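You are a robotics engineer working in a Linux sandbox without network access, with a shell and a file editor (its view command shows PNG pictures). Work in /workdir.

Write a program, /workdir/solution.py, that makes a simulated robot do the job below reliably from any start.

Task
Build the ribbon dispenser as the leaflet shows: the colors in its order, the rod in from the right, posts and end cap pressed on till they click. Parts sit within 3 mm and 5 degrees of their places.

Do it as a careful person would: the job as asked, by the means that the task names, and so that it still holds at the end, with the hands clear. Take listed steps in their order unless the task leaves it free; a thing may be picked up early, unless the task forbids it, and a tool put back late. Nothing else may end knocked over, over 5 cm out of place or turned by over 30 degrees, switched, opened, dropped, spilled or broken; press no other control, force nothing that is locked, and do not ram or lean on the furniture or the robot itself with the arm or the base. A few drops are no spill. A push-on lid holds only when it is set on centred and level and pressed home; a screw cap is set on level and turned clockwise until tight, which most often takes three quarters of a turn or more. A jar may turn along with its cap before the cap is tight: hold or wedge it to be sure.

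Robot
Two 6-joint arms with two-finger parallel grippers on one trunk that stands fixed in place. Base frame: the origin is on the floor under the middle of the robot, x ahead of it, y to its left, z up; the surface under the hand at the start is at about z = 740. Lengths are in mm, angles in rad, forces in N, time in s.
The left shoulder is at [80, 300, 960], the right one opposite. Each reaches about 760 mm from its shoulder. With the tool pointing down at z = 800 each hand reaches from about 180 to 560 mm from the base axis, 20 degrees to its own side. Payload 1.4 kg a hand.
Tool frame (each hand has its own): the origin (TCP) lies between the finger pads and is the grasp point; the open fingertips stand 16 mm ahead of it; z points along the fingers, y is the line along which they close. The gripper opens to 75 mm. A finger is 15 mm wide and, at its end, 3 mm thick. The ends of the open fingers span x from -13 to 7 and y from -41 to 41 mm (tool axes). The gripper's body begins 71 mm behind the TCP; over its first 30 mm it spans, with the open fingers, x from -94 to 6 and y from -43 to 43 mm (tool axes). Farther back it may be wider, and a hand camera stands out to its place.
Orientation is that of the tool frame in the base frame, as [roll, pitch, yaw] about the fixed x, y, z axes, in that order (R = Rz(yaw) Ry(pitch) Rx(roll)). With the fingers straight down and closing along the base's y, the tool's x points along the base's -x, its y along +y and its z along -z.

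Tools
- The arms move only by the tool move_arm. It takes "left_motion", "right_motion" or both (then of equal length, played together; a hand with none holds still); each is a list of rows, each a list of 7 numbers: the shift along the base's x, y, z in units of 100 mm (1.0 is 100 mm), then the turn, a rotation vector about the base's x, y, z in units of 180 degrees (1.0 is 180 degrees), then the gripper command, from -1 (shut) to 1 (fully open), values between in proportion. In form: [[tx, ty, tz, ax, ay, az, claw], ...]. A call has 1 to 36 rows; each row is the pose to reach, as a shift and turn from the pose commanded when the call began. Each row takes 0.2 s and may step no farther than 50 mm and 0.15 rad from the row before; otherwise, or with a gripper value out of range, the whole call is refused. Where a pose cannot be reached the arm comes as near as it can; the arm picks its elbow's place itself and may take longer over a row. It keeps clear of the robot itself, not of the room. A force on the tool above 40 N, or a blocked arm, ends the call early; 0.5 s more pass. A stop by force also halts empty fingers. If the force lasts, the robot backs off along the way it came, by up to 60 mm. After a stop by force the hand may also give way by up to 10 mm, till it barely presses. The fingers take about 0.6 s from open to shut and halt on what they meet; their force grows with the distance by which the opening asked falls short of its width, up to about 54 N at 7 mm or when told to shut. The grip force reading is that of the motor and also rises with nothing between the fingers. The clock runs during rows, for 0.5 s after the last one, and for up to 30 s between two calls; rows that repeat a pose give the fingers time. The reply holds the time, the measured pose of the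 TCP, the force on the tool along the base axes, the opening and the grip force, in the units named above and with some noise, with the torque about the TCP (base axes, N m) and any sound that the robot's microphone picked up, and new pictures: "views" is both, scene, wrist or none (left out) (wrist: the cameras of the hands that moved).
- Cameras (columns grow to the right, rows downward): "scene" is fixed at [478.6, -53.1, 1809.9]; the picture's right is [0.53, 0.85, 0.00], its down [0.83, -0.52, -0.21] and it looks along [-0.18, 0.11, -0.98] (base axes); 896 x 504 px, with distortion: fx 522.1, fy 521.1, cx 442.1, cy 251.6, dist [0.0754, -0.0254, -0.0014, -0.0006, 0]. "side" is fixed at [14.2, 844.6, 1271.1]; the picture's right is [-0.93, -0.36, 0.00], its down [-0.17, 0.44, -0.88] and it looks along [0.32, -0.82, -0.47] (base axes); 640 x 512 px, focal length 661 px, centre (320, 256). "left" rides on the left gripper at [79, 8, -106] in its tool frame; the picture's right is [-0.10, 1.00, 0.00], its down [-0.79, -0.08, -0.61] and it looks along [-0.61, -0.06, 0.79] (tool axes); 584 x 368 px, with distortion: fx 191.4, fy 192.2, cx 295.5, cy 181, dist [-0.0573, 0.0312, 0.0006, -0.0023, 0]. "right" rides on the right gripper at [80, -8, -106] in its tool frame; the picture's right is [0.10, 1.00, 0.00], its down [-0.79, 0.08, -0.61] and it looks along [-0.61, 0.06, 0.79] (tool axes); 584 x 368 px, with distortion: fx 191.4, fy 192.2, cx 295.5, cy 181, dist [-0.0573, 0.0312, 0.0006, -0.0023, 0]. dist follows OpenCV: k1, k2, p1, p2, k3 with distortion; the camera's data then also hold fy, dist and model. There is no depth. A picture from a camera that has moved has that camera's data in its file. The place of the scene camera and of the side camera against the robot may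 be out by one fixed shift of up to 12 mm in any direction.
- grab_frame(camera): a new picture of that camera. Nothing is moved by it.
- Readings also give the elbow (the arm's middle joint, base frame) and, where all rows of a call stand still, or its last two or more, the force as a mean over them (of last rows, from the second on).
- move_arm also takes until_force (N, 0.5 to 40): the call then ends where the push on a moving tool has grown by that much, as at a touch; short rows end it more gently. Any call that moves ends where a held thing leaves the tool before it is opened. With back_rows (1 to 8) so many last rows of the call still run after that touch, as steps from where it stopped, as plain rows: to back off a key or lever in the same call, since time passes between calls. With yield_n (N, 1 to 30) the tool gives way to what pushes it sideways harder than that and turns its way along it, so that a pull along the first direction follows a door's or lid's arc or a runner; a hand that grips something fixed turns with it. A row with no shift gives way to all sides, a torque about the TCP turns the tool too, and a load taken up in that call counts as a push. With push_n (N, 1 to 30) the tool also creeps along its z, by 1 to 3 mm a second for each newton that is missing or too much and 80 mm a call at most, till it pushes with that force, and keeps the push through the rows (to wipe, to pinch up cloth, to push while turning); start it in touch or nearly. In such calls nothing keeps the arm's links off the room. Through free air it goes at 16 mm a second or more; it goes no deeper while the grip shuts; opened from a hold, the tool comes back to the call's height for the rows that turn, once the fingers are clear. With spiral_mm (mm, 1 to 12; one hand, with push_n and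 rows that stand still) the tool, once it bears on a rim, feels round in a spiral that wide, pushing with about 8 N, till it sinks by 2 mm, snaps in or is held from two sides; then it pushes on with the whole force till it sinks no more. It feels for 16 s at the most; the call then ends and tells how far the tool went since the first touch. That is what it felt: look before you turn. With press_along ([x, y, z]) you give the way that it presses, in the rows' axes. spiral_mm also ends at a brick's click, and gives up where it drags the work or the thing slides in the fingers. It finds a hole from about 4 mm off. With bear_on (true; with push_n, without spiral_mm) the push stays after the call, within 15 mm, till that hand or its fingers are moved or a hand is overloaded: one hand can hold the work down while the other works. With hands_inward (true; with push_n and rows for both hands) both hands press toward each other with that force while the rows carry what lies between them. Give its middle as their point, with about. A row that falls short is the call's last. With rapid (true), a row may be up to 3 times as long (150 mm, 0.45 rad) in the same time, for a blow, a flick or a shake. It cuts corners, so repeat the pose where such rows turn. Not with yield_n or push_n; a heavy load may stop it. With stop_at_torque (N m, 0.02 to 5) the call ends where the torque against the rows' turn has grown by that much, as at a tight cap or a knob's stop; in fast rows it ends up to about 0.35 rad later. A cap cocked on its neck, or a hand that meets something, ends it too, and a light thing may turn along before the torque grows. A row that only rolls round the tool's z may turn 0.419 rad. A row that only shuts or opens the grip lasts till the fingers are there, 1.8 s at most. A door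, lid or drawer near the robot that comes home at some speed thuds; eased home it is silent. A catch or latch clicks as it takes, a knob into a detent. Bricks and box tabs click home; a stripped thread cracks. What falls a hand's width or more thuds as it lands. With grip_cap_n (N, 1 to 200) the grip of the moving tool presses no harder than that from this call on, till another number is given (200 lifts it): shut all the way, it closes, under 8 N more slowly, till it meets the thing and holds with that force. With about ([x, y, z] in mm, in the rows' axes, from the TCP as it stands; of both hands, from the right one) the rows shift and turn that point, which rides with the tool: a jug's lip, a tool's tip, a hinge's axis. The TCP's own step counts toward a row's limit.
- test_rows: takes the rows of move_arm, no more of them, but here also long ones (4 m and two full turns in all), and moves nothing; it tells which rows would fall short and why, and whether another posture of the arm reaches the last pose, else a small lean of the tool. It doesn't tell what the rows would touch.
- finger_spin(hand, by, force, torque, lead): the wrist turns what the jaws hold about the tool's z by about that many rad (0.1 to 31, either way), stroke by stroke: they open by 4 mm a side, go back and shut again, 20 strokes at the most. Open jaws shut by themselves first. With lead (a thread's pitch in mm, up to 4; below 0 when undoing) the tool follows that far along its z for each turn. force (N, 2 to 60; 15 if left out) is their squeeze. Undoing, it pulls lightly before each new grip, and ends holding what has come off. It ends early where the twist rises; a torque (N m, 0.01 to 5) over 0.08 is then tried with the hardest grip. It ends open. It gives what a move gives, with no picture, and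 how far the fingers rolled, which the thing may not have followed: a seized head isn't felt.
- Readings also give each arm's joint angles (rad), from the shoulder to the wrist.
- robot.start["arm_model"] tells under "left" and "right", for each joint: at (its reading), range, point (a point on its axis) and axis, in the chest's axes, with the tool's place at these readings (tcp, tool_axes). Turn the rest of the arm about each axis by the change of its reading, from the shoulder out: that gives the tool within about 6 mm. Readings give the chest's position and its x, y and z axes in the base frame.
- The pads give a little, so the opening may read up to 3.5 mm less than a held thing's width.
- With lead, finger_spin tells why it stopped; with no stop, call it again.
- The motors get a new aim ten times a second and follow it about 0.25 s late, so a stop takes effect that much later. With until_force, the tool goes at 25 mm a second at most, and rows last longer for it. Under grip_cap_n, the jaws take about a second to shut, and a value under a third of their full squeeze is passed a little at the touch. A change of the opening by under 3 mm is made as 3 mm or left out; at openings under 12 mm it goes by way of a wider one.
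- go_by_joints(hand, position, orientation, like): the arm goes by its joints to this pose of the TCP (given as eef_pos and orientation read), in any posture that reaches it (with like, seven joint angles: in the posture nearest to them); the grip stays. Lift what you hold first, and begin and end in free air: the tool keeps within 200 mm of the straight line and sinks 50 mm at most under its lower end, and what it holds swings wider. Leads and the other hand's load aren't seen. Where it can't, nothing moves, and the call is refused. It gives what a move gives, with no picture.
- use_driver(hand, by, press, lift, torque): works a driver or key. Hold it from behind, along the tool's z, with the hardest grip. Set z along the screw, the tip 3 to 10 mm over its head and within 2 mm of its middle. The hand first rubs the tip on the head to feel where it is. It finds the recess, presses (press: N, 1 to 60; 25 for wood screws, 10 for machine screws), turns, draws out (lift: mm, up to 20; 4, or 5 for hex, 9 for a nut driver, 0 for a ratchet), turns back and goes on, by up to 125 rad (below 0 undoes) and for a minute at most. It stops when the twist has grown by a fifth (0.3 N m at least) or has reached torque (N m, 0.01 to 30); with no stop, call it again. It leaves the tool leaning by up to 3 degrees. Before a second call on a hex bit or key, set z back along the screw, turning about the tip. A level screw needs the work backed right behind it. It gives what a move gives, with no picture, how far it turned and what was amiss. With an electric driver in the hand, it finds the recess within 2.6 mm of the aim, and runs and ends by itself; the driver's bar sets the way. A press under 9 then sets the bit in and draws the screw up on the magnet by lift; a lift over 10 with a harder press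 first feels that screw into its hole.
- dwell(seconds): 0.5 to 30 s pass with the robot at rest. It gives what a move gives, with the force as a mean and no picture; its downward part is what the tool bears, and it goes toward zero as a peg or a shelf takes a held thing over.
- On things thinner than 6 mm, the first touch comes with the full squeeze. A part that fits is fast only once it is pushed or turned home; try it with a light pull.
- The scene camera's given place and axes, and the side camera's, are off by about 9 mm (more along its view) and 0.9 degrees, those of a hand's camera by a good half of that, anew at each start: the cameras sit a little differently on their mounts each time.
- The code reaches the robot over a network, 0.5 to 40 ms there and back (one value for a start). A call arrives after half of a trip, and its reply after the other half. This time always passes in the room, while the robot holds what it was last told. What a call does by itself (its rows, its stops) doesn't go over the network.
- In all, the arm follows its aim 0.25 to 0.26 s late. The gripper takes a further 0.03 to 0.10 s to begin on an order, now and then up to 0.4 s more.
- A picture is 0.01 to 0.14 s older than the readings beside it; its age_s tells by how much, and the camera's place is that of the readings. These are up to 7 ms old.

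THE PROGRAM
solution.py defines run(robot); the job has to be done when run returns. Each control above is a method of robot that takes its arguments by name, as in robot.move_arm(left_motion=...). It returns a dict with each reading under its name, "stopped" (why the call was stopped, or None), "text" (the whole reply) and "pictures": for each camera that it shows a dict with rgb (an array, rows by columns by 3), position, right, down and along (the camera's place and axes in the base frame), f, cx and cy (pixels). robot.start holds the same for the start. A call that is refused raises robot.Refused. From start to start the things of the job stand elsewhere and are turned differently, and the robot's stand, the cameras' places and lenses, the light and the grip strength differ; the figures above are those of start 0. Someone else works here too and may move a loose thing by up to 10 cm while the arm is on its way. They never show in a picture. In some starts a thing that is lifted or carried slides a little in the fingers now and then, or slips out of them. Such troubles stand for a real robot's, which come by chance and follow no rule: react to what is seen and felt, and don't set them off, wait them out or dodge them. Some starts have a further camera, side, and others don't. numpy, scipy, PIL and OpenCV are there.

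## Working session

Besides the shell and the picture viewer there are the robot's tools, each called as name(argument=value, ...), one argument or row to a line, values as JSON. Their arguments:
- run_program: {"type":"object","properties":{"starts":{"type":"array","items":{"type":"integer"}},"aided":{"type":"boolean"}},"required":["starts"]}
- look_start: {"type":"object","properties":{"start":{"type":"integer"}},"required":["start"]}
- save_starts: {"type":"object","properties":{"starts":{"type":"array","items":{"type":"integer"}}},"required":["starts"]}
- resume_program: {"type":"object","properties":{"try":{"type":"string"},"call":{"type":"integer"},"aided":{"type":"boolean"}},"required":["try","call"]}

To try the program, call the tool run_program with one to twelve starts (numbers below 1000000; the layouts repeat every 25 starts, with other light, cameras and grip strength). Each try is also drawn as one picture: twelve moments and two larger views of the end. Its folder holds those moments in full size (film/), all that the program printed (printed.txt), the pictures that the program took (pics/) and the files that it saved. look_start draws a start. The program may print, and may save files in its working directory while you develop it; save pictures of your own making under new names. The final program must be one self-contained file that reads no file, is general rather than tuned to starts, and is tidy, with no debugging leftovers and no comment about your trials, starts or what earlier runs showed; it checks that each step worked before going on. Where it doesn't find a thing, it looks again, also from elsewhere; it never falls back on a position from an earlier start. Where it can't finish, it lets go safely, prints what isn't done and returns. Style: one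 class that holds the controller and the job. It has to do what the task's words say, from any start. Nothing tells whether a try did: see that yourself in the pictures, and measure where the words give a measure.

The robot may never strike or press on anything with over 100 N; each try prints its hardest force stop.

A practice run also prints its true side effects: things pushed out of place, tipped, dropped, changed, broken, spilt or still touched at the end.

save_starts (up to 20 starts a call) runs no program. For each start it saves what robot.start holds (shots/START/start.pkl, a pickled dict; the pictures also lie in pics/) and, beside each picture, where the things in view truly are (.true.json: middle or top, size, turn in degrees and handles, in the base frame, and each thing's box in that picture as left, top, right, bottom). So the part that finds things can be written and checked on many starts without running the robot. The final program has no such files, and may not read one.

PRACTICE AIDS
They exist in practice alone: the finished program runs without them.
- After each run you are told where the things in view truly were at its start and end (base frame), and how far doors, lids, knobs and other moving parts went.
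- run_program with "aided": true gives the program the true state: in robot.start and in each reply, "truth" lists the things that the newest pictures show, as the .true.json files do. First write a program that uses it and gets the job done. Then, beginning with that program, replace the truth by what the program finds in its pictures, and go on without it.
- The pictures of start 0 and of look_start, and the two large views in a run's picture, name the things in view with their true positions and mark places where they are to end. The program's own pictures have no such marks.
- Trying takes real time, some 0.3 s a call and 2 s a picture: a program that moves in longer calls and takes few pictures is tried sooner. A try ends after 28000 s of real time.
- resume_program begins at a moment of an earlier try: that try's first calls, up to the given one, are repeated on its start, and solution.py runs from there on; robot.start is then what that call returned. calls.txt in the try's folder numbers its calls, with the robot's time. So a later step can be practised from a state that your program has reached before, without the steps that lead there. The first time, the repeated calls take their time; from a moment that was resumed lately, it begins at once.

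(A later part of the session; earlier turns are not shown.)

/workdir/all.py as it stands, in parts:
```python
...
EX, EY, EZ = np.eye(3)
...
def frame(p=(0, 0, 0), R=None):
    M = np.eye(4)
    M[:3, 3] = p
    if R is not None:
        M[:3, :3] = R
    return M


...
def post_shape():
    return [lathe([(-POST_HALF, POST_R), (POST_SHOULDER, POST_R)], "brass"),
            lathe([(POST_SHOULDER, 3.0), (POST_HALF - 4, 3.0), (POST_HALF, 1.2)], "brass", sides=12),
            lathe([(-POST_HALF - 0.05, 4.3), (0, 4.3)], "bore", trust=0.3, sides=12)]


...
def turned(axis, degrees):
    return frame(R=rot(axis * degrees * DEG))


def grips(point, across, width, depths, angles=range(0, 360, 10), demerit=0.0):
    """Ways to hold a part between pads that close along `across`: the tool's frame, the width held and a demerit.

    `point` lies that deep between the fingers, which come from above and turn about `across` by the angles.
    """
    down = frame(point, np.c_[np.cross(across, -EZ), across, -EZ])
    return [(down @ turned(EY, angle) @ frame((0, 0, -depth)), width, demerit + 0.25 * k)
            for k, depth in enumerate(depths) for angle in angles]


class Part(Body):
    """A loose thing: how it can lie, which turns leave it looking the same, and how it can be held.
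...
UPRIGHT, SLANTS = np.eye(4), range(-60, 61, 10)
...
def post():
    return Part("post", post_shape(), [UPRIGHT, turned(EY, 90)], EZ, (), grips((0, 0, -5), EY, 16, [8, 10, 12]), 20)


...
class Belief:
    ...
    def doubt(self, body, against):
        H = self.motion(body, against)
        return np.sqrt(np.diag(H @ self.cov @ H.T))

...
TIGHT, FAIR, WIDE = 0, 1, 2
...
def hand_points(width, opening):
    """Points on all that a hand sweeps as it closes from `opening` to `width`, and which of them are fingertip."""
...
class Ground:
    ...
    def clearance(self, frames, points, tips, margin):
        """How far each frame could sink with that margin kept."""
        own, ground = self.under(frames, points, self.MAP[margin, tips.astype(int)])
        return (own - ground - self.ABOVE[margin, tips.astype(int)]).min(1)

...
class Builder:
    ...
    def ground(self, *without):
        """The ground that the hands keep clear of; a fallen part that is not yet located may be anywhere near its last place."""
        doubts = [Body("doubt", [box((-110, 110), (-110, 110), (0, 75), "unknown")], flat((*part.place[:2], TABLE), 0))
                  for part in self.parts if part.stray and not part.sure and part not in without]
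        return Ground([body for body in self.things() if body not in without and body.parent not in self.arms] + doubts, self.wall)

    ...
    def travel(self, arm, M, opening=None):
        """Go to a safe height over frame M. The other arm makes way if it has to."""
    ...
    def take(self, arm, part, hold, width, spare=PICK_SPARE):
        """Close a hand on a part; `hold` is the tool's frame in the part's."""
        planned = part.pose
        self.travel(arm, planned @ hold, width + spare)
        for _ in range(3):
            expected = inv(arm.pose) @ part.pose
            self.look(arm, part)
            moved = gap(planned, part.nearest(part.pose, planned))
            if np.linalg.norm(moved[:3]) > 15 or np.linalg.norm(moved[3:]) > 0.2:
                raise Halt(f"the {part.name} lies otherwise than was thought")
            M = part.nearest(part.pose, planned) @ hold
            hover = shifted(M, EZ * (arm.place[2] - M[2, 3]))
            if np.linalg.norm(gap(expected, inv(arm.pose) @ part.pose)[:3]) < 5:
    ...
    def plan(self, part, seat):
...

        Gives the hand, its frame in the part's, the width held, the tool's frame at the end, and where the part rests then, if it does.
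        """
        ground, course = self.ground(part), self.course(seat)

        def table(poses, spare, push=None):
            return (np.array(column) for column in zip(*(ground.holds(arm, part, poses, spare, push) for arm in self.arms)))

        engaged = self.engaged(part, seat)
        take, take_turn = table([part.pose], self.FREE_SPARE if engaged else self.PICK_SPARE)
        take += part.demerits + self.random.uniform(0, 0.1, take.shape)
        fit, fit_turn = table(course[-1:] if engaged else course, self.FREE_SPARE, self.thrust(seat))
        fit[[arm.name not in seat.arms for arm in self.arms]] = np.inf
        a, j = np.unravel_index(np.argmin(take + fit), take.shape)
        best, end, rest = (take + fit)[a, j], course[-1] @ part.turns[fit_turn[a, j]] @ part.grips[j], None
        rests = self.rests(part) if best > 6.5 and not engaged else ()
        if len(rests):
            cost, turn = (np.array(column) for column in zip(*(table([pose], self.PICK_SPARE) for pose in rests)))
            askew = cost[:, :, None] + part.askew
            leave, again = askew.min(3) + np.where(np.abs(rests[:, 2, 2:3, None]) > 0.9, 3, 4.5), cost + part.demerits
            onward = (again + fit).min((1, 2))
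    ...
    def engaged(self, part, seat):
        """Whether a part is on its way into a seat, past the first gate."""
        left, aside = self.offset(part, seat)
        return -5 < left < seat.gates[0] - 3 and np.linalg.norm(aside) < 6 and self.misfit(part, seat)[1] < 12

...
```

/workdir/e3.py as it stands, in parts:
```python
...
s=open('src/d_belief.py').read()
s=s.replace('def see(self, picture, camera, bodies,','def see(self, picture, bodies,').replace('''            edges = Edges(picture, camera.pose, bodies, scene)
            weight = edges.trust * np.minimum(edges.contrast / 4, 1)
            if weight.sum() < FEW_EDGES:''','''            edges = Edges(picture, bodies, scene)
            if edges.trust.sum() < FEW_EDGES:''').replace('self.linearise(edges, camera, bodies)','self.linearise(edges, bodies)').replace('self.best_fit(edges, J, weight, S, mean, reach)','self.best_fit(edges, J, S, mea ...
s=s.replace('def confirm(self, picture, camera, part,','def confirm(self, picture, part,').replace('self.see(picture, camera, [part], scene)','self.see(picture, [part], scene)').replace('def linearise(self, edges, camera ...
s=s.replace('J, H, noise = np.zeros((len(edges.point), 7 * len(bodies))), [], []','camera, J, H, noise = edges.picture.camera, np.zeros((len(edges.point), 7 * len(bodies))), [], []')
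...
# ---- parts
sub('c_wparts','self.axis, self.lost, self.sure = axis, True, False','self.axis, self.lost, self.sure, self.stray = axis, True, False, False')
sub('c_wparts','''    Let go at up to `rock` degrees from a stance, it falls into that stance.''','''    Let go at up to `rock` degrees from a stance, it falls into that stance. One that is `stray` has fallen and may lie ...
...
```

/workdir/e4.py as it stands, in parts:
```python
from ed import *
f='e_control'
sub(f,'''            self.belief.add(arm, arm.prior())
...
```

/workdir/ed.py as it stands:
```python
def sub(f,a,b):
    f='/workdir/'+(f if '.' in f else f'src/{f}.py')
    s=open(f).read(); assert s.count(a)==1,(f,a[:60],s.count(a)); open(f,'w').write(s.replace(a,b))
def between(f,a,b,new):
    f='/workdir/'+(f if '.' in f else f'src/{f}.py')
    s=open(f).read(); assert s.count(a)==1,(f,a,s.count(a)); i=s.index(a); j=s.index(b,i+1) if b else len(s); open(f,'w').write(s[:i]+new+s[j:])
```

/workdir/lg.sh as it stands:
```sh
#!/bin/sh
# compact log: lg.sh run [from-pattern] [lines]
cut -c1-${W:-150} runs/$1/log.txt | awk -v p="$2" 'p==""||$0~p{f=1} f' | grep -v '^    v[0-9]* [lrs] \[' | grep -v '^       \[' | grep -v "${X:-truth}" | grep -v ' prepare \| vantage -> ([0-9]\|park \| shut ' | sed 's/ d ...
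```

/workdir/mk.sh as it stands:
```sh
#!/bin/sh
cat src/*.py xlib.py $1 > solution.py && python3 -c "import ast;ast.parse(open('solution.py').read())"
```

```bash
cd /workdir && cat > /tmp/e.py <<'E'
from ed import *
sub('c_wparts','''def grips(point, across, width, depths, angles=range(0, 360, 10), demerit=0.0):
    """Ways to hold a part between pads that close along `across`: the tool's frame, the width held and a demerit.

    `point` lies that deep between the fingers, which come from above and turn about `across` by the angles.
    """
    down = frame(point, np.c_[np.cross(across, -EZ), across, -EZ])
''','''def grips(point, across, width, depths, angles=range(0, 360, 10), demerit=0.0, way=-EZ):
    """Ways to hold a part between pads that close along `across`: the tool's frame, the width held and a demerit.

    `point` lies that deep between the fingers, which come along `way` and turn about `across` by the angles.
    """
    down = frame(point, np.c_[np.cross(across, way), across, way])
''')
sub('c_wparts','''    return Part("post", post_shape(), [UPRIGHT, turned(EY, 90)], EZ, (), grips((0, 0, -5), EY, 16, [8, 10, 12]), 20)
''','''    holds = grips((0, 0, -5), EY, 16, [8, 10, 12])
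    for side in (-1, 1):
        holds += grips((0, 0, -11), EY, 16, [11.5], range(-40, 41, 10), 1.2, side * EX) + grips((0, 0, 1), EY, 16, [11.5], range(-40, 41, 10), 1.3, side * EX)
        holds += grips((0, 0, 0), side * EZ, 30, [9, 11], [0], 2, EX)
    return Part("post", post_shape(), [UPRIGHT, turned(EY, 90)], EZ, (), holds, 20)
''')
sub('e_control','''        engaged = self.engaged(part, seat)
        take, take_turn = table([part.pose], self.FREE_SPARE if engaged else self.PICK_SPARE)
        take += part.demerits + self.random.uniform(0, 0.1, take.shape)
''','''        engaged = self.engaged(part, seat)
        (wide, wide_turn), (take, take_turn) = table([part.pose], self.PICK_SPARE), table([part.pose], self.FREE_SPARE)
        take_turn = np.where(wide < take + 2, wide_turn, take_turn)
        take = np.minimum(wide, take + 2) + part.demerits + self.random.uniform(0, 0.1, take.shape)
''')
sub('e_control','''        planned = part.pose
        self.travel(arm, planned @ hold, width + spare)
''','''        planned, ground = part.pose, self.ground(part)
        while spare > self.FREE_SPARE and ground.clearance((planned @ hold)[None], *hand_points(width, min(width + spare, 75)), TIGHT)[0] <= 0:
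            spare -= 1
        self.travel(arm, planned @ hold, width + spare)
''')
E
python3 /tmp/e.py && (timeout 550 python3 t26.py 1 0 3 4 10 19 22 & timeout 550 python3 t26.py 2 0 3 4 10 19 22 > tmp/o2.txt; wait; cat tmp/o2.txt)
```

```text
0 [390.   8.] l l l l l l l l l (rrl rrr) r rl l r r 42
3 [384.   8.] l l l l l l l l l (rl rr) r rl l r r 27
4 [378. 116.] l l l l l l l l l (ll rr) r l l r r 18
10 [386.  64.] l l l l l l l l l (rl rrr) r rl l r r 27
19 [472.  32.] l l l l l l l l l (r rrr) r rl r r r 12
22 [391.  -4.] l l l l l l l l l (rr rr) r rl r r r 19
0 [390.   8.] l l l l l l l l l (rrl rl) r rl l l r 34
3 [384.   8.] l l l l l l l l l (rrl rr) r rl l r r 34
4 [378. 116.] l l l l l l l l l (rl rr) r l l r r 17
10 [386.  64.] l l l l l l l l l (rl rr) r rl l r r 21
19 [472.  32.] l l l l l l l l l (r rr) r rl r r r 9
22 [391.  -4.] l l l l l l l l l (rr rr) r rl r r r 20
```

```bash
cd /workdir && ./mk.sh
```

```text
(no output)
```

run_program(
  starts=[8,17,1,4],
  aided=true,
)

```text
start 8: the program ran to its end; ended at 266 s after 167 calls; force stops 0; side effects: none; picture: runs/021_start8/film.png
truly, at the start (base frame, mm): dispenser base middle [360.0, 51.0, 758.0], turned 89.0 degrees; white divider middle [291.0, 472.0, 779.0], turned -85.0 degrees; white divider middle [296.0, 426.0, 779.0], turned -85.0 degrees; white divider middle [300.0, 380.0, 779.0], turned -85.0 degrees; white divider middle [304.0, 334.0, 779.0], turned -85.0 degrees; white divider middle [309.0, 289.0, 779.0], turned -85.0 degrees; pink ribbon spool middle [419.0, 359.0, 776.0], turned 5.0 degrees; green ribbon spool middle [425.0, 296.0, 776.0], turned 5.0 degrees; yellow ribbon spool middle [406.0, 487.0, 776.0], turned 5.0 degrees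; purple ribbon spool middle [412.0, 423.0, 776.0], turned 5.0 degrees; spool rod middle [479.0, -227.0, 764.0], turned 177.0 degrees; dark guide bar middle [414.0, -222.0, 760.0], turned -93.0 degrees; rod end cap middle [334.0, -293.0, 759.0], turned -3.0 degrees; brass guide post middle [310.0, -131.0, 756.0], turned -23.0 degrees; brass guide post middle [327.0, -238.0, 756.0], turned -147.0 degrees; spool board middle [355.0, 386.0, 750.0], turned -85.0 degrees
truly, at the end (base frame, mm): dispenser base middle [393.0, 57.0, 758.0], turned -88.0 degrees; white divider middle [570.0, 201.0, 743.0], turned 65.0 degrees; white divider middle [415.0, 15.0, 785.0], turned -88.0 degrees; white divider middle [414.0, 57.0, 785.0], turned -88.0 degrees; white divider middle [413.0, 100.0, 785.0], turned -88.0 degrees; white divider middle [411.0, 142.0, 785.0], turned -88.0 degrees; pink ribbon spool middle [419.0, 360.0, 776.0], turned 5.0 degrees; green ribbon spool middle [424.0, 296.0, 776.0], turned 5.0 degrees; yellow ribbon spool middle [409.0, 488.0, 776.0], turned -175.0 degrees; purple ribbon spool middle [415.0, 424.0, 776.0], turned -175.0 degrees; spool rod middle [479.0, -227.0, 764.0], turned 177.0 degrees; dark guide bar middle [414.0, -222.0, 760.0], turned -93.0 degrees; rod end cap middle [334.0, -293.0, 759.0], turned -3.0 degrees; brass guide post middle [310.0, -131.0, 756.0], turned -23.0 degrees; brass guide post middle [327.0, -238.0, 756.0], turned -147.0 degrees; dispenser leaflet middle [721.0, 150.0, 873.0], turned -83.0 degrees
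py", line 1749, in plan
    raise Halt(f"no hand can bring the {part.name} to its place")
<run_path>.Halt: no hand can bring the divider to its place

start 17: the program ran to its end; ended at 942 s after 438 calls; force stops 1, the hardest at 40 N; side effects: ribbon spool1 on the floor; picture: runs/021_start17/film.png
truly, at the start (base frame, mm): dispenser base middle [563.0, 12.0, 758.0], turned -7.0 degrees; white divider middle [486.0, 416.0, 779.0], turned -99.0 degrees; white divider middle [479.0, 370.0, 779.0], turned -99.0 degrees; white divider middle [471.0, 325.0, 779.0], turned -99.0 degrees; white divider middle [464.0, 279.0, 779.0], turned -99.0 degrees; white divider middle [456.0, 234.0, 779.0], turned -99.0 degrees; pink ribbon spool middle [580.0, 274.0, 776.0], turned -9.0 degrees; green ribbon spool middle [570.0, 211.0, 776.0], turned -9.0 degrees; yellow ribbon spool middle [601.0, 401.0, 776.0], turned -9.0 degrees; purple ribbon spool middle [591.0, 337.0, 776.0], turned -9.0 degrees; spool rod middle [627.0, -227.0, 764.0], turned -157.0 degrees; dark guide bar middle [567.0, -251.0, 760.0], turned -67.0 degrees; rod end cap middle [526.0, -350.0, 759.0], turned 23.0 degrees; brass guide post middle [482.0, -249.0, 756.0], turned -42.0 degrees; brass guide post middle [534.0, -282.0, 756.0], turned -161.0 degrees; rod board middle [562.0, -253.0, 752.0], turned -67.0 degrees
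truly, at the end (base frame, mm): dispenser base middle [463.0, 4.0, 758.0], turned -92.0 degrees; white divider middle [480.0, -80.0, 785.0], turned -92.0 degrees; white divider middle [483.0, -36.0, 791.0], turned -92.0 degrees; white divider middle [482.0, 2.0, 791.0], turned -91.0 degrees; white divider middle [486.0, 45.0, 791.0], turned -92.0 degrees; white divider middle [486.0, 87.0, 785.0], turned -92.0 degrees; pink ribbon spool middle [484.0, 67.0, 794.0], turned -2.0 degrees; yellow ribbon spool middle [601.0, 401.0, 776.0], turned -10.0 degrees; purple ribbon spool middle [591.0, 338.0, 776.0], turned -10.0 degrees; spool rod middle [627.0, -227.0, 764.0], turned -157.0 degrees; dark guide bar middle [567.0, -251.0, 760.0], turned -67.0 degrees; rod end cap middle [526.0, -350.0, 759.0], turned 23.0 degrees; brass guide post middle [482.0, -249.0, 756.0], turned -42.0 degrees; brass guide post middle [534.0, -282.0, 756.0], turned -161.0 degrees; rod board middle [562.0, -253.0, 752.0], turned -67.0 degrees; spool board middle [525.0, 316.0, 750.0], turned -100.0 degrees
e "solution.py", line 1581, in locate
    raise Halt(f"the {part.name} is nowhere to be seen")
<run_path>.Halt: the green spool is nowhere to be seen

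start 1: the program ran to its end; ended at 140 s after 83 calls; force stops 0; side effects: none; picture: runs/021_start1/film.png
truly, at the start (base frame, mm): dispenser base middle [548.0, -12.0, 758.0], turned -163.0 degrees; white divider middle [446.0, 401.0, 779.0], turned -91.0 degrees; white divider middle [445.0, 355.0, 779.0], turned -91.0 degrees; white divider middle [444.0, 309.0, 779.0], turned -91.0 degrees; white divider middle [443.0, 263.0, 779.0], turned -91.0 degrees; white divider middle [443.0, 217.0, 779.0], turned -91.0 degrees; pink ribbon spool middle [559.0, 275.0, 776.0], turned -1.0 degrees; green ribbon spool middle [558.0, 211.0, 776.0], turned -1.0 degrees; yellow ribbon spool middle [562.0, 403.0, 776.0], turned -1.0 degrees; purple ribbon spool middle [561.0, 339.0, 776.0], turned -1.0 degrees; spool rod middle [626.0, -281.0, 764.0], turned -174.0 degrees; dark guide bar middle [561.0, -287.0, 760.0], turned -84.0 degrees; rod end cap middle [493.0, -369.0, 759.0], turned 6.0 degrees; brass guide post middle [446.0, -214.0, 756.0], turned -104.0 degrees; brass guide post middle [473.0, -289.0, 756.0], turned -121.0 degrees; rod board middle [556.0, -288.0, 752.0], turned -84.0 degrees
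truly, at the end (base frame, mm): dispenser base middle [469.0, 8.0, 758.0], turned -91.0 degrees; white divider middle [446.0, 401.0, 779.0], turned -91.0 degrees; white divider middle [445.0, 355.0, 779.0], turned -91.0 degrees; white divider middle [487.0, 226.0, 761.0], turned 179.0 degrees; white divider middle [490.0, 49.0, 785.0], turned -91.0 degrees; white divider middle [491.0, 91.0, 785.0], turned -91.0 degrees; pink ribbon spool middle [559.0, 275.0, 776.0], turned -1.0 degrees; green ribbon spool middle [558.0, 211.0, 776.0], turned -1.0 degrees; yellow ribbon spool middle [562.0, 403.0, 776.0], turned -1.0 degrees; purple ribbon spool middle [560.0, 339.0, 776.0], turned -1.0 degrees; spool rod middle [626.0, -281.0, 764.0], turned -174.0 degrees; dark guide bar middle [561.0, -287.0, 760.0], turned -84.0 degrees; rod end cap middle [493.0, -369.0, 759.0], turned 6.0 degrees; brass guide post middle [446.0, -214.0, 756.0], turned -104.0 degrees; brass guide post middle [473.0, -289.0, 756.0], turned -121.0 degrees; spool board middle [499.0, 308.0, 750.0], turned -91.0 degrees
py", line 1749, in plan
    raise Halt(f"no hand can bring the {part.name} to its place")
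<run_path>.Halt: no hand can bring the divider to its place

start 4: the program ran to its end; ended at 1000 s after 506 calls; force stops 0; side effects: none; picture: runs/021_start4/film.png
truly, at the start (base frame, mm): dispenser base middle [495.0, 178.0, 758.0], turned 101.0 degrees; white divider middle [363.0, 549.0, 779.0], turned -87.0 degrees; white divider middle [365.0, 503.0, 779.0], turned -87.0 degrees; white divider middle [367.0, 457.0, 779.0], turned -87.0 degrees; white divider middle [370.0, 411.0, 779.0], turned -87.0 degrees; white divider middle [372.0, 365.0, 779.0], turned -87.0 degrees; pink ribbon spool middle [485.0, 431.0, 776.0], turned 3.0 degrees; green ribbon spool middle [488.0, 367.0, 776.0], turned 3.0 degrees; yellow ribbon spool middle [478.0, 559.0, 776.0], turned 3.0 degrees; purple ribbon spool middle [482.0, 495.0, 776.0], turned 3.0 degrees; spool rod middle [521.0, -125.0, 764.0], turned -161.0 degrees; dark guide bar middle [459.0, -145.0, 760.0], turned -71.0 degrees; rod end cap middle [412.0, -241.0, 759.0], turned 19.0 degrees; brass guide post middle [381.0, -80.0, 756.0], turned -52.0 degrees; brass guide post middle [387.0, -147.0, 756.0], turned 155.0 degrees; rod board middle [454.0, -147.0, 752.0], turned -71.0 degrees
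truly, at the end (base frame, mm): dispenser base middle [376.0, 118.0, 758.0], turned -91.0 degrees; white divider middle [395.0, 33.0, 785.0], turned -91.0 degrees; white divider middle [396.0, 75.0, 785.0], turned -91.0 degrees; white divider middle [396.0, 118.0, 785.0], turned -91.0 degrees; white divider middle [397.0, 160.0, 785.0], turned -91.0 degrees; white divider middle [397.0, 200.0, 785.0], turned -91.0 degrees; pink ribbon spool middle [398.0, 180.0, 794.0], turned 179.0 degrees; green ribbon spool middle [397.0, 140.0, 794.0], turned 179.0 degrees; yellow ribbon spool middle [395.0, 97.0, 794.0], turned 179.0 degrees; purple ribbon spool middle [396.0, 56.0, 794.0], turned 179.0 degrees; spool rod middle [396.0, 116.0, 794.0], turned 179.0 degrees; dark guide bar middle [329.0, 118.0, 791.0], turned -91.0 degrees; rod end cap middle [397.0, 217.0, 794.0], turned 179.0 degrees; brass guide post middle [327.0, 34.0, 781.0], turned 167.0 degrees; brass guide post middle [330.0, 202.0, 781.0], turned 45.0 degrees; rod board middle [454.0, -147.0, 752.0], turned -71.0 degrees
^^^^^^^^
  File "solution.py", line 1499, in look
    raise Halt(f"the {part.name} is not where it was")
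<run_path>.Halt: the bar is not where it was
```

```bash
cd /workdir; ./lg.sh 021_start8 "" 400 | tail -62 | head -48; echo; X=zzz ./lg.sh 021_start1 "" 400 | tail -48 | head -36
```

```text
      off 12.1 [-1.3 -0.4  0. ]
      off 3.9 [-0.3  0.5  0. ]
    misfit divider [-0.1 -0.1 -0. ] [-0.  -0.4 -0.1]
150 230s fit divider
  plan -> (left <0 -1 20|90 10 0> 6 <416 -29 805|1 10 0> None) 0.0s
150 230s take left divider <0 -1 20|90 10 0> 6 16
   ! 156 stopped in row 18 (left hand): the held thing left the tool; the commanded pose is now the measured one
HALT stopped in row 18 (left hand): the held thing left the tool; the commanded pose is now the measured one
159 246s fit divider
    v40 find1 divider True [576.1 197.2 743.2] z [0.88, -0.47, 0.0] x [-0.0, -0.01, -1.0] 1.6s [11, 10, 9] []
161 253s pinpoint divider
    v43 find3 divider True [571.2 198.5 741.6] z [-0.42, -0.91, -0.01] x [0.01, 0.0, -1.0] 4.4s [20, 2, 0] [12, 90]
HALT no hand can bring the divider to its place
HALT no hand can bring the divider to its place
167 266s fit divider
HALT no hand can bring the divider to its place
HALT no hand can bring the divider to its place
167 266s fit divider
HALT no hand can bring the divider to its place
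HALT no hand can bring the divider to its place
167 266s fit divider
HALT no hand can bring the divider to its place
HALT no hand can bring the divider to its place
167 266s fit divider
HALT no hand can bring the divider to its place
HALT no hand can bring the divider to its place
167 266s fit divider
HALT no hand can bring the divider to its place
HALT no hand can bring the divider to its place
167 266s fit divider
HALT no hand can bring the divider to its place
HALT no hand can bring the divider to its place

           ~~~~~~~~~~~~~~~^^^^^^^^^
  File "solution.py", line 2056, in attempt
    raise trouble
  File "solution.py", line 2053, in attempt
    return step(*arguments)
  File "solution.py", line 2176, in g
    try: r=f(s,*a,**k)
           ~^^^^^^^^^^
  File "solution.py", line 1961, in fit
    arm, hold, width, planned = self.prepare(part, seat)
                                ~~~~~~~~~~~~^^^^^^^^^^^^
  File "solution.py", line 2176, in g
    try: r=f(s,*a,**k)
           ~^^^^^^^^^^
  File "solution.py", line 1756, in prepare

HALT no hand can bring the divider to its place
HALT no hand can bring the divider to its place
83 140s fit divider
HALT no hand can bring the divider to its place
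HALT no hand can bring the divider to its place
83 140s fit divider
HALT no hand can bring the divider to its place
HALT no hand can bring the divider to its place
83 140s fit divider
HALT no hand can bring the divider to its place
HALT no hand can bring the divider to its place
83 140s fit divider
HALT no hand can bring the divider to its place
HALT no hand can bring the divider to its place
83 140s fit divider
HALT no hand can bring the divider to its place
HALT no hand can bring the divider to its place
83 140s fit divider
HALT no hand can bring the divider to its place
HALT no hand can bring the divider to its place

           ~~~~~~~~~~~~~~~^^^^^^^^^
  File "solution.py", line 2056, in attempt
    raise trouble
  File "solution.py", line 2053, in attempt
    return step(*arguments)
  File "solution.py", line 2176, in g
    try: r=f(s,*a,**k)
           ~^^^^^^^^^^
  File "solution.py", line 1961, in fit
    arm, hold, width, planned = self.prepare(part, seat)
                                ~~~~~~~~~~~~^^^^^^^^^^^^
  File "solution.py", line 2176, in g
    try: r=f(s,*a,**k)
           ~^^^^^^^^^^
  File "solution.py", line 1756, in prepare
```

```bash
cd /workdir && cat > lg.sh <<'E'
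#!/bin/sh
# compact log: lg.sh run [from-pattern] [lines]
cut -c1-${W:-150} runs/$1/log.txt | awk -v p="$2" 'p==""||$0~p{f=1} f' | grep -v '^    v[0-9]* [lrs] \[' | grep -v '^       \[' | grep -v "${X:-truth}" | grep -v ' prepare \| vantage -> ([0-9]\|park \| shut \|^  File\|^  *[~^]\|^    return\|^    try\|^    raise\|^$' | sed 's/ doubt.*//; s/ F \[.*//; s/yaw //g; s/lean //g; s/side //g; s/; the commanded pose is now the measured one//' | awk '!s[$0]++' | head -${3:-200}
E
grep -c "left the tool" runs/0{1,2}*/log.txt | grep -v ':0'; X=zzz ./lg.sh 021_start1 "^6[0-9] " 40; echo; X=zzz ./lg.sh 021_start17 "fit green" 70
```

```text
runs/020_start1/log.txt:2
runs/020_start8/log.txt:2
runs/021_start1/log.txt:2
runs/021_start8/log.txt:2
66 109s fit divider
  plan -> (left <0 -3 20|90 20 0> 6 <486 6 805|-1 20 0> None) 0.1s
66 109s take left divider <0 -3 20|90 20 0> 6 16
   ! 72 stopped in row 8 (left hand): the held thing left the tool
HALT stopped in row 8 (left hand): the held thing left the tool
75 122s fit divider
    v17 find1 divider True [486.8 225.  761.3] z [0.35, -0.94, -0.01] x [-0.12, -0.03, -0.99] 1.5s [192, 170, 163] []
77 124s pinpoint divider
    v20 find3 divider True [488.2 225.2 760.4] z [0.31, -0.95, -0.08] x [-0.24, 0.0, -0.97] 5.7s [934, 933, 928] [12, 90]
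HALT no hand can bring the divider to its place
83 140s fit divider
    arm, hold, width, planned = self.prepare(part, seat)
    arm, hold, width, end, rest = self.plan(part, seat)
<run_path>.Halt: no hand can bring the divider to its place
    misfit divider [ 0.2 -0.3 -0.3] [-0.   0.  -0.1]
    misfit divider [-0.1  0.2 -0.3] [-0.1 -0.2 -0.2]
END 2 20 pictures, cpu 27.154517132

240 450s fit green spool
  plan -> (left <0 1 31|90 10 0> 30 <491 24 834|0 20 0> None) 0.1s
240 450s take left green spool <0 1 31|90 10 0> 30 16
HALT the green spool is not where it was
242 452s fit green spool
    v60 find1 green spool True [572.5 216.3 780.6] z [0.03, -0.01, 1.0] x [-0.13, -0.99, -0.01] 0.4s [208, 202, 200] [4]
244 455s pinpoint green spool
    v63 find3 green spool True [576.2 214.6 776.9] z [0.03, -0.01, 1.0] x [-0.13, -0.99, -0.01] 1.8s [581, 580, 577] [12, 90]
  plan -> (left <0 -3 30|90 20 0> 30 <492 23 834|0 20 0> None) 0.1s
251 468s take left green spool <0 -3 30|90 20 0> 30 16
        truth green ribbon spool [570, 212, 799] -2.0 90
        truth green ribbon spool [489, 19, 870] 0.0 90
261 483s insert left green spool <492 23 834|0 20 0>
      off 77.0 [5.3 5.5 0. ]
        truth green ribbon spool [480, 25, 854] -3.0 90
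    v68 find1 base True [440.6   1.6 740. ] z [-0.0, -0.0, 1.0] x [0.0, -1.0, -0.0] 2.3s [864, 0] [4]
        truth green ribbon spool [443, 29, 842] 0.0 90
    v69 find1 base True [472.5   4.5 740. ] z [-0.0, 0.0, 1.0] x [-0.0, -1.0, 0.0] 2.6s [1942, 0] [93]
    v69 find1 rod board True [ 582.2 -251.2  740. ] z [0.0, 0.0, 1.0] x [0.42, -0.91, -0.0] 2.2s [1286, 0] [20]
    v70 find1 base True [439.9   2.  740. ] z [-0.0, -0.0, 1.0] x [0.01, -1.0, -0.0] 2.3s [917, 0] [4]
      off 47.5 [-3.4 -5.4  0. ]
        truth green ribbon spool [449, 24, 845] 2.0 90
      off 49.1 [-0.3 -1.4  0. ]
        truth green ribbon spool [450, 20, 844] -12.0 91
      off 46.2 [ 4.2 -0.3  0. ]
        truth green ribbon spool [450, 24, 849] 1.0 90
    v71 find1 base True [470.3   5.1 740. ] z [-0.0, -0.0, 1.0] x [-0.0, -1.0, -0.0] 2.5s [2002, 0] [667]
    v71 find1 rod board True [ 580.9 -251.3  740. ] z [0.0, 0.0, 1.0] x [0.41, -0.91, 0.0] 2.5s [1360, 0] [20]
    v72 find1 base True [439.8   2.6 740. ] z [-0.0, -0.0, 1.0] x [0.0, -1.0, -0.0] 2.4s [902, 0] [4]
      off 54.0 [0.9 1.1 0. ]
        truth green ribbon spool [447, 26, 842] 3.0 90
      off 48.7 [-1.8 -1.5  0. ]
        truth green ribbon spool [447, 27, 831] 3.0 90
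      off 36.2 [-2.7 -2.3  0. ]
        truth green ribbon spool [447, 27, 800] 6.0 90
        truth green ribbon spool [366, 29, 768] 2.0 90
        truth green ribbon spool [154, 599, 28] -77.0 90
   ! 281 heard: thud
        truth green ribbon spool [27, 1159, 28] 103.0 90
        truth green ribbon spool [26, 1164, 28] 103.0 90
    v73 find1 base True [470.6   4.8 740. ] z [-0.0, 0.0, 1.0] x [-0.0, -1.0, 0.0] 2.8s [1985, 0] [148]
        truth green ribbon spool [-47, 1486, 28] 103.0 90
    v74 find1 green spool False [495.3  27.7 794.1] z [0.0, -0.01, 1.0] x [-0.0, -1.0, -0.01] 0.1s [] [4]
    v75 find1 green spool False [495.   28.  794.1] z [0.0, -0.01, 1.0] x [-0.0, -1.0, -0.01] 0.1s [] []
    v76 find1 rod board True [ 548.6 -248.8  740. ] z [-0.0, 0.0, 1.0] x [0.42, -0.91, 0.0] 2.0s [1428, 0] [20]
    v76 find1 green spool False [495.3  27.5 794.1] z [0.0, -0.01, 1.0] x [-0.0, -1.0, -0.01] 0.1s [] []
    v77 find1 green spool False [495.1  27.5 794.1] z [0.0, -0.01, 1.0] x [-0.0, -1.0, -0.01] 0.1s [] []
    v78 find1 base True [440.6   3.4 740. ] z [-0.0, 0.0, 1.0] x [0.0, -1.0, 0.0] 2.2s [995, 0] [20]
    v78 find1 green spool False [460.2  30.  794.1] z [0.0, -0.01, 1.0] x [0.0, -1.0, -0.01] 0.1s [] []
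    v79 find1 base True [477.2   3.5 740. ] z [-0.0, 0.0, 1.0] x [-0.0, -1.0, 0.0] 1.9s [699, 0] [20]
    v79 find1 spool board True [531.3 316.9 740. ] z [0.0, 0.0, 1.0] x [-0.14, -0.99, 0.0] 1.4s [1094, 0] [20]
    v79 find1 green spool False [497.4  26.9 794.1] z [0.0, -0.01, 1.0] x [-0.01, -1.0, -0.01] 0.1s [] []
    v80 find1 base True [440.2   6.3 740. ] z [-0.0, -0.0, 1.0] x [0.01, -1.0, -0.0] 2.2s [848, 0] [20]
    v80 find1 green spool False [461.6  31.  794.1] z [0.0, -0.01, 1.0] x [0.01, -1.0, -0.01] 0.1s [] []
    v81 find1 base True [475.2   5.3 740. ] z [-0.0, 0.0, 1.0] x [-0.0, -1.0, 0.0] 2.5s [710, 0] [20]
    v81 find1 rod board True [ 581.6 -249.3  740. ] z [-0.0, -0.0, 1.0] x [0.41, -0.91, -0.0] 1.4s [198, 128, 0] [20]
    v81 find1 green spool False [495.4  29.2 794.1] z [0.0, -0.01, 1.0] x [-0.0, -1.0, -0.01] 0.1s [] []
    v82 find1 green spool False [496.   27.7 794.2] z [0.0, -0.01, 1.0] x [-0.0, -1.0, -0.01] 0.1s [] []
    v83 find1 rod board True [ 549.7 -247.5  740. ] z [0.0, -0.0, 1.0] x [0.42, -0.91, -0.0] 2.7s [2270, 1735, 0] [20]
    v83 find1 green spool False [496.1  27.7 794.2] z [0.0, -0.01, 1.0] x [-0.0, -1.0, -0.01] 0.1s [] []
        truth dispenser leaflet [841, -6, 873] -90.0 0
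    v84 find1 green spool False [496.1  27.6 794.2] z [0.0, -0.01, 1.0] x [-0.0, -1.0, -0.01] 0.1s [] []
    v85 find1 rod board False [ 549.1 -248.2  740. ] z [0.0, 0.0, 1.0] x [0.42, -0.91, 0.0] 1.2s [0] [20]
    v85 find1 green spool False [496.1  27.5 794.2] z [0.0, -0.01, 1.0] x [-0.0, -1.0, -0.01] 0.1s [] []
HALT the green spool is nowhere to be seen
306 594s fit green spool
    v86 find1 base True [440.6   3.7 740. ] z [-0.0, -0.0, 1.0] x [0.0, -1.0, -0.0] 2.4s [2066, 0] [20]
    v86 find1 green spool False [461.1  29.3 794.1] z [0.0, -0.01, 1.0] x [0.01, -1.0, -0.01] 0.1s [] []
    v87 find1 green spool False [460.7  30.  794.1] z [0.0, -0.01, 1.0] x [0.01, -1.0, -0.01] 0.1s [] []
    v88 find1 green spool False [460.8  30.  794.1] z [0.0, -0.01, 1.0] x [0.01, -1.0, -0.01] 0.1s [] []
```

```bash
cd /workdir; X=zzz W=170 ./lg.sh 021_start17 "" 200 | awk '/fit green/{exit} {print}' | grep -v "^      off\|plan ->" | tail -85
```

```text
    misfit divider [ 0.2 -0.  -0. ] [-0.  -0.2 -0.2]
68 101s fit divider
68 101s take left divider <0 -1 20|90 10 0> 6 16
75 116s insert left divider <498 46 805|0 10 0>
    misfit divider [0. 0. 0.] [-0.  0. -0.]
84 126s fit divider
84 126s take left divider <0 -3 20|90 20 0> 6 16
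91 140s insert left divider <498 4 805|0 20 0>
    misfit divider [ 0.2 -0.   0. ] [-0.  -0.1  0.3]
100 151s fit divider
100 151s take left divider <0 -3 20|90 20 0> 6 16
107 166s insert left divider <499 -38 805|0 20 0>
    v28 find1 base True [443.    1.9 740. ] z [-0.0, -0.0, 1.0] x [-0.0, -1.0, -0.0] 1.6s [601, 0] [124]
    v28 find1 rod board True [ 549.8 -252.   740. ] z [-0.0, 0.0, 1.0] x [0.42, -0.91, 0.0] 2.7s [1897, 0] [20]
HALT the base is not where it was
119 188s fit divider
  vantage -> (inf None) 4.9s
  vantage -> (inf None) 5.5s
  vantage -> (inf None) 5.2s
  vantage -> (inf None) 5.7s
  vantage -> (inf None) 6.0s
  vantage -> (inf None) 6.5s
HALT the base is nowhere to be seen
120 220s fit divider
  vantage -> (inf None) 5.9s
  vantage -> (inf None) 6.4s
  vantage -> (inf None) 6.1s
122 252s set_down left <585 139 791|-36 19 0> <590 135 771|-126 -180 0>
   ! 123 stopped in row 3 (left hand): the force on the tool passed its limit at 40 N (the readings are from after the stop)
127 259s set_down left <564 154 791|-17 19 0> <569 152 771|-107 -180 0>
    v29 find1 rod board False [ 550.5 -252.8  740. ] z [-0.0, 0.0, 1.0] x [0.42, -0.91, 0.0] 2.3s [0] [20]
    v30 find1 rod board False [ 552.1 -253.1  740. ] z [-0.0, 0.0, 1.0] x [0.41, -0.91, 0.0] 2.3s [0] [20]
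    v30 find1 divider False [565.  151.1 771. ] z [-0.01, -0.02, 1.0] x [-0.3, -0.95, -0.02] 0.9s [0] [36, 30]
133 272s fit divider
    v31 find1 base False [446.2   3.1 740. ] z [0.0, 0.0, 1.0] x [-0.01, -1.0, 0.0] 0.4s [2042, 0] [2651, 30]
135 278s take left divider <0 -3 20|90 20 0> 6 16
    v32 find1 rod board False [ 552.2 -253.5  740. ] z [-0.0, 0.0, 1.0] x [0.41, -0.91, 0.0] 2.5s [0] [20]
145 297s insert left divider <462 -39 805|0 19 0>
    misfit divider [0.3 0.  0.1] [-0.1 -0.5 -0.1]
153 307s fit divider
153 307s take left divider <0 -4 19|90 29 0> 6 16
    v37 find1 rod board True [ 586.1 -251.7  740. ] z [-0.0, -0.0, 1.0] x [0.42, -0.91, -0.0] 3.0s [2376, 0] [20]
162 325s insert left divider <491 -80 804|0 30 0>
    misfit divider [-0.1  0.   0. ] [ 0.  -0.4  0.2]
171 338s fit pink spool
171 338s take left pink spool <0 -7 30|90 20 0> 30 16
        truth pink ribbon spool [580, 275, 799] -12.0 90
        truth pink ribbon spool [486, 58, 869] 177.0 90
181 352s insert left pink spool <495 66 834|0 9 0>
        truth pink ribbon spool [485, 63, 850] -178.0 90
        truth pink ribbon spool [485, 65, 851] 180.0 90
        truth pink ribbon spool [486, 65, 864] 177.0 90
    v45 find1 base False [478.2   3.  740. ] z [0.0, 0.0, 1.0] x [0.0, -1.0, 0.0] 2.0s [0] [4]
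        truth pink ribbon spool [487, 65, 866] 177.0 90
193 372s fit pink spool
    v46 find1 base False [478.2   3.8 740. ] z [0.0, 0.0, 1.0] x [0.0, -1.0, 0.0] 0.4s [0] [1835, 30]
HALT the pink spool is held awkwardly
196 380s fit pink spool
197 381s set_down left <628 155 796|-10 29 0> <639 153 767|79 -180 0>
        truth pink ribbon spool [632, 150, 775] -13.0 90
        truth pink ribbon spool [631, 151, 768] -12.0 90
    v48 find1 pink spool False [641.6 156.3 768.2] z [-0.17, 0.03, 0.98] x [-0.17, -0.99, 0.0] 0.4s [243, 233, 0] [314, 30]
203 389s fit pink spool
203 389s take left pink spool <0 -7 30|90 20 0> 30 16
        truth pink ribbon spool [627, 151, 775] -9.0 90
        truth pink ribbon spool [483, 65, 868] 172.0 89
211 399s insert left pink spool <496 66 834|0 9 0>
        truth pink ribbon spool [489, 65, 864] 177.0 90
    v53 find1 base False [477.2   3.9 740. ] z [-0.0, 0.0, 1.0] x [0.0, -1.0, 0.0] 2.1s [0] [4]
        truth pink ribbon spool [491, 64, 867] 177.0 90
223 415s fit pink spool
    v54 find1 base True [442.7   3.1 740. ] z [-0.0, -0.0, 1.0] x [0.0, -1.0, -0.0] 2.7s [1681, 0] [575]
    v54 find1 rod board True [ 549.8 -251.   740. ] z [0.0, 0.0, 1.0] x [0.42, -0.91, 0.0] 3.2s [2323, 1699, 0] [20]
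        truth pink ribbon spool [452, 73, 856] 177.0 90
    v55 find1 base True [468.6   7.7 740. ] z [-0.0, 0.0, 1.0] x [-0.0, -1.0, 0.0] 1.9s [1499, 0] [4]
HALT the base has been moved
229 438s fit pink spool
        truth pink ribbon spool [455, 72, 866] 179.0 90
        truth pink ribbon spool [488, 69, 857] 33.0 89
232 441s insert left pink spool <490 67 836|0 19 0>
        truth pink ribbon spool [485, 68, 845] 16.0 90
        truth pink ribbon spool [485, 67, 833] 16.0 90
        truth pink ribbon spool [485, 67, 803] 14.0 90
        truth pink ribbon spool [484, 67, 794] -2.0 90
    misfit pink spool [-0.5 -0.6 -0.2] [ 0.  -0.6 -0.4]
```

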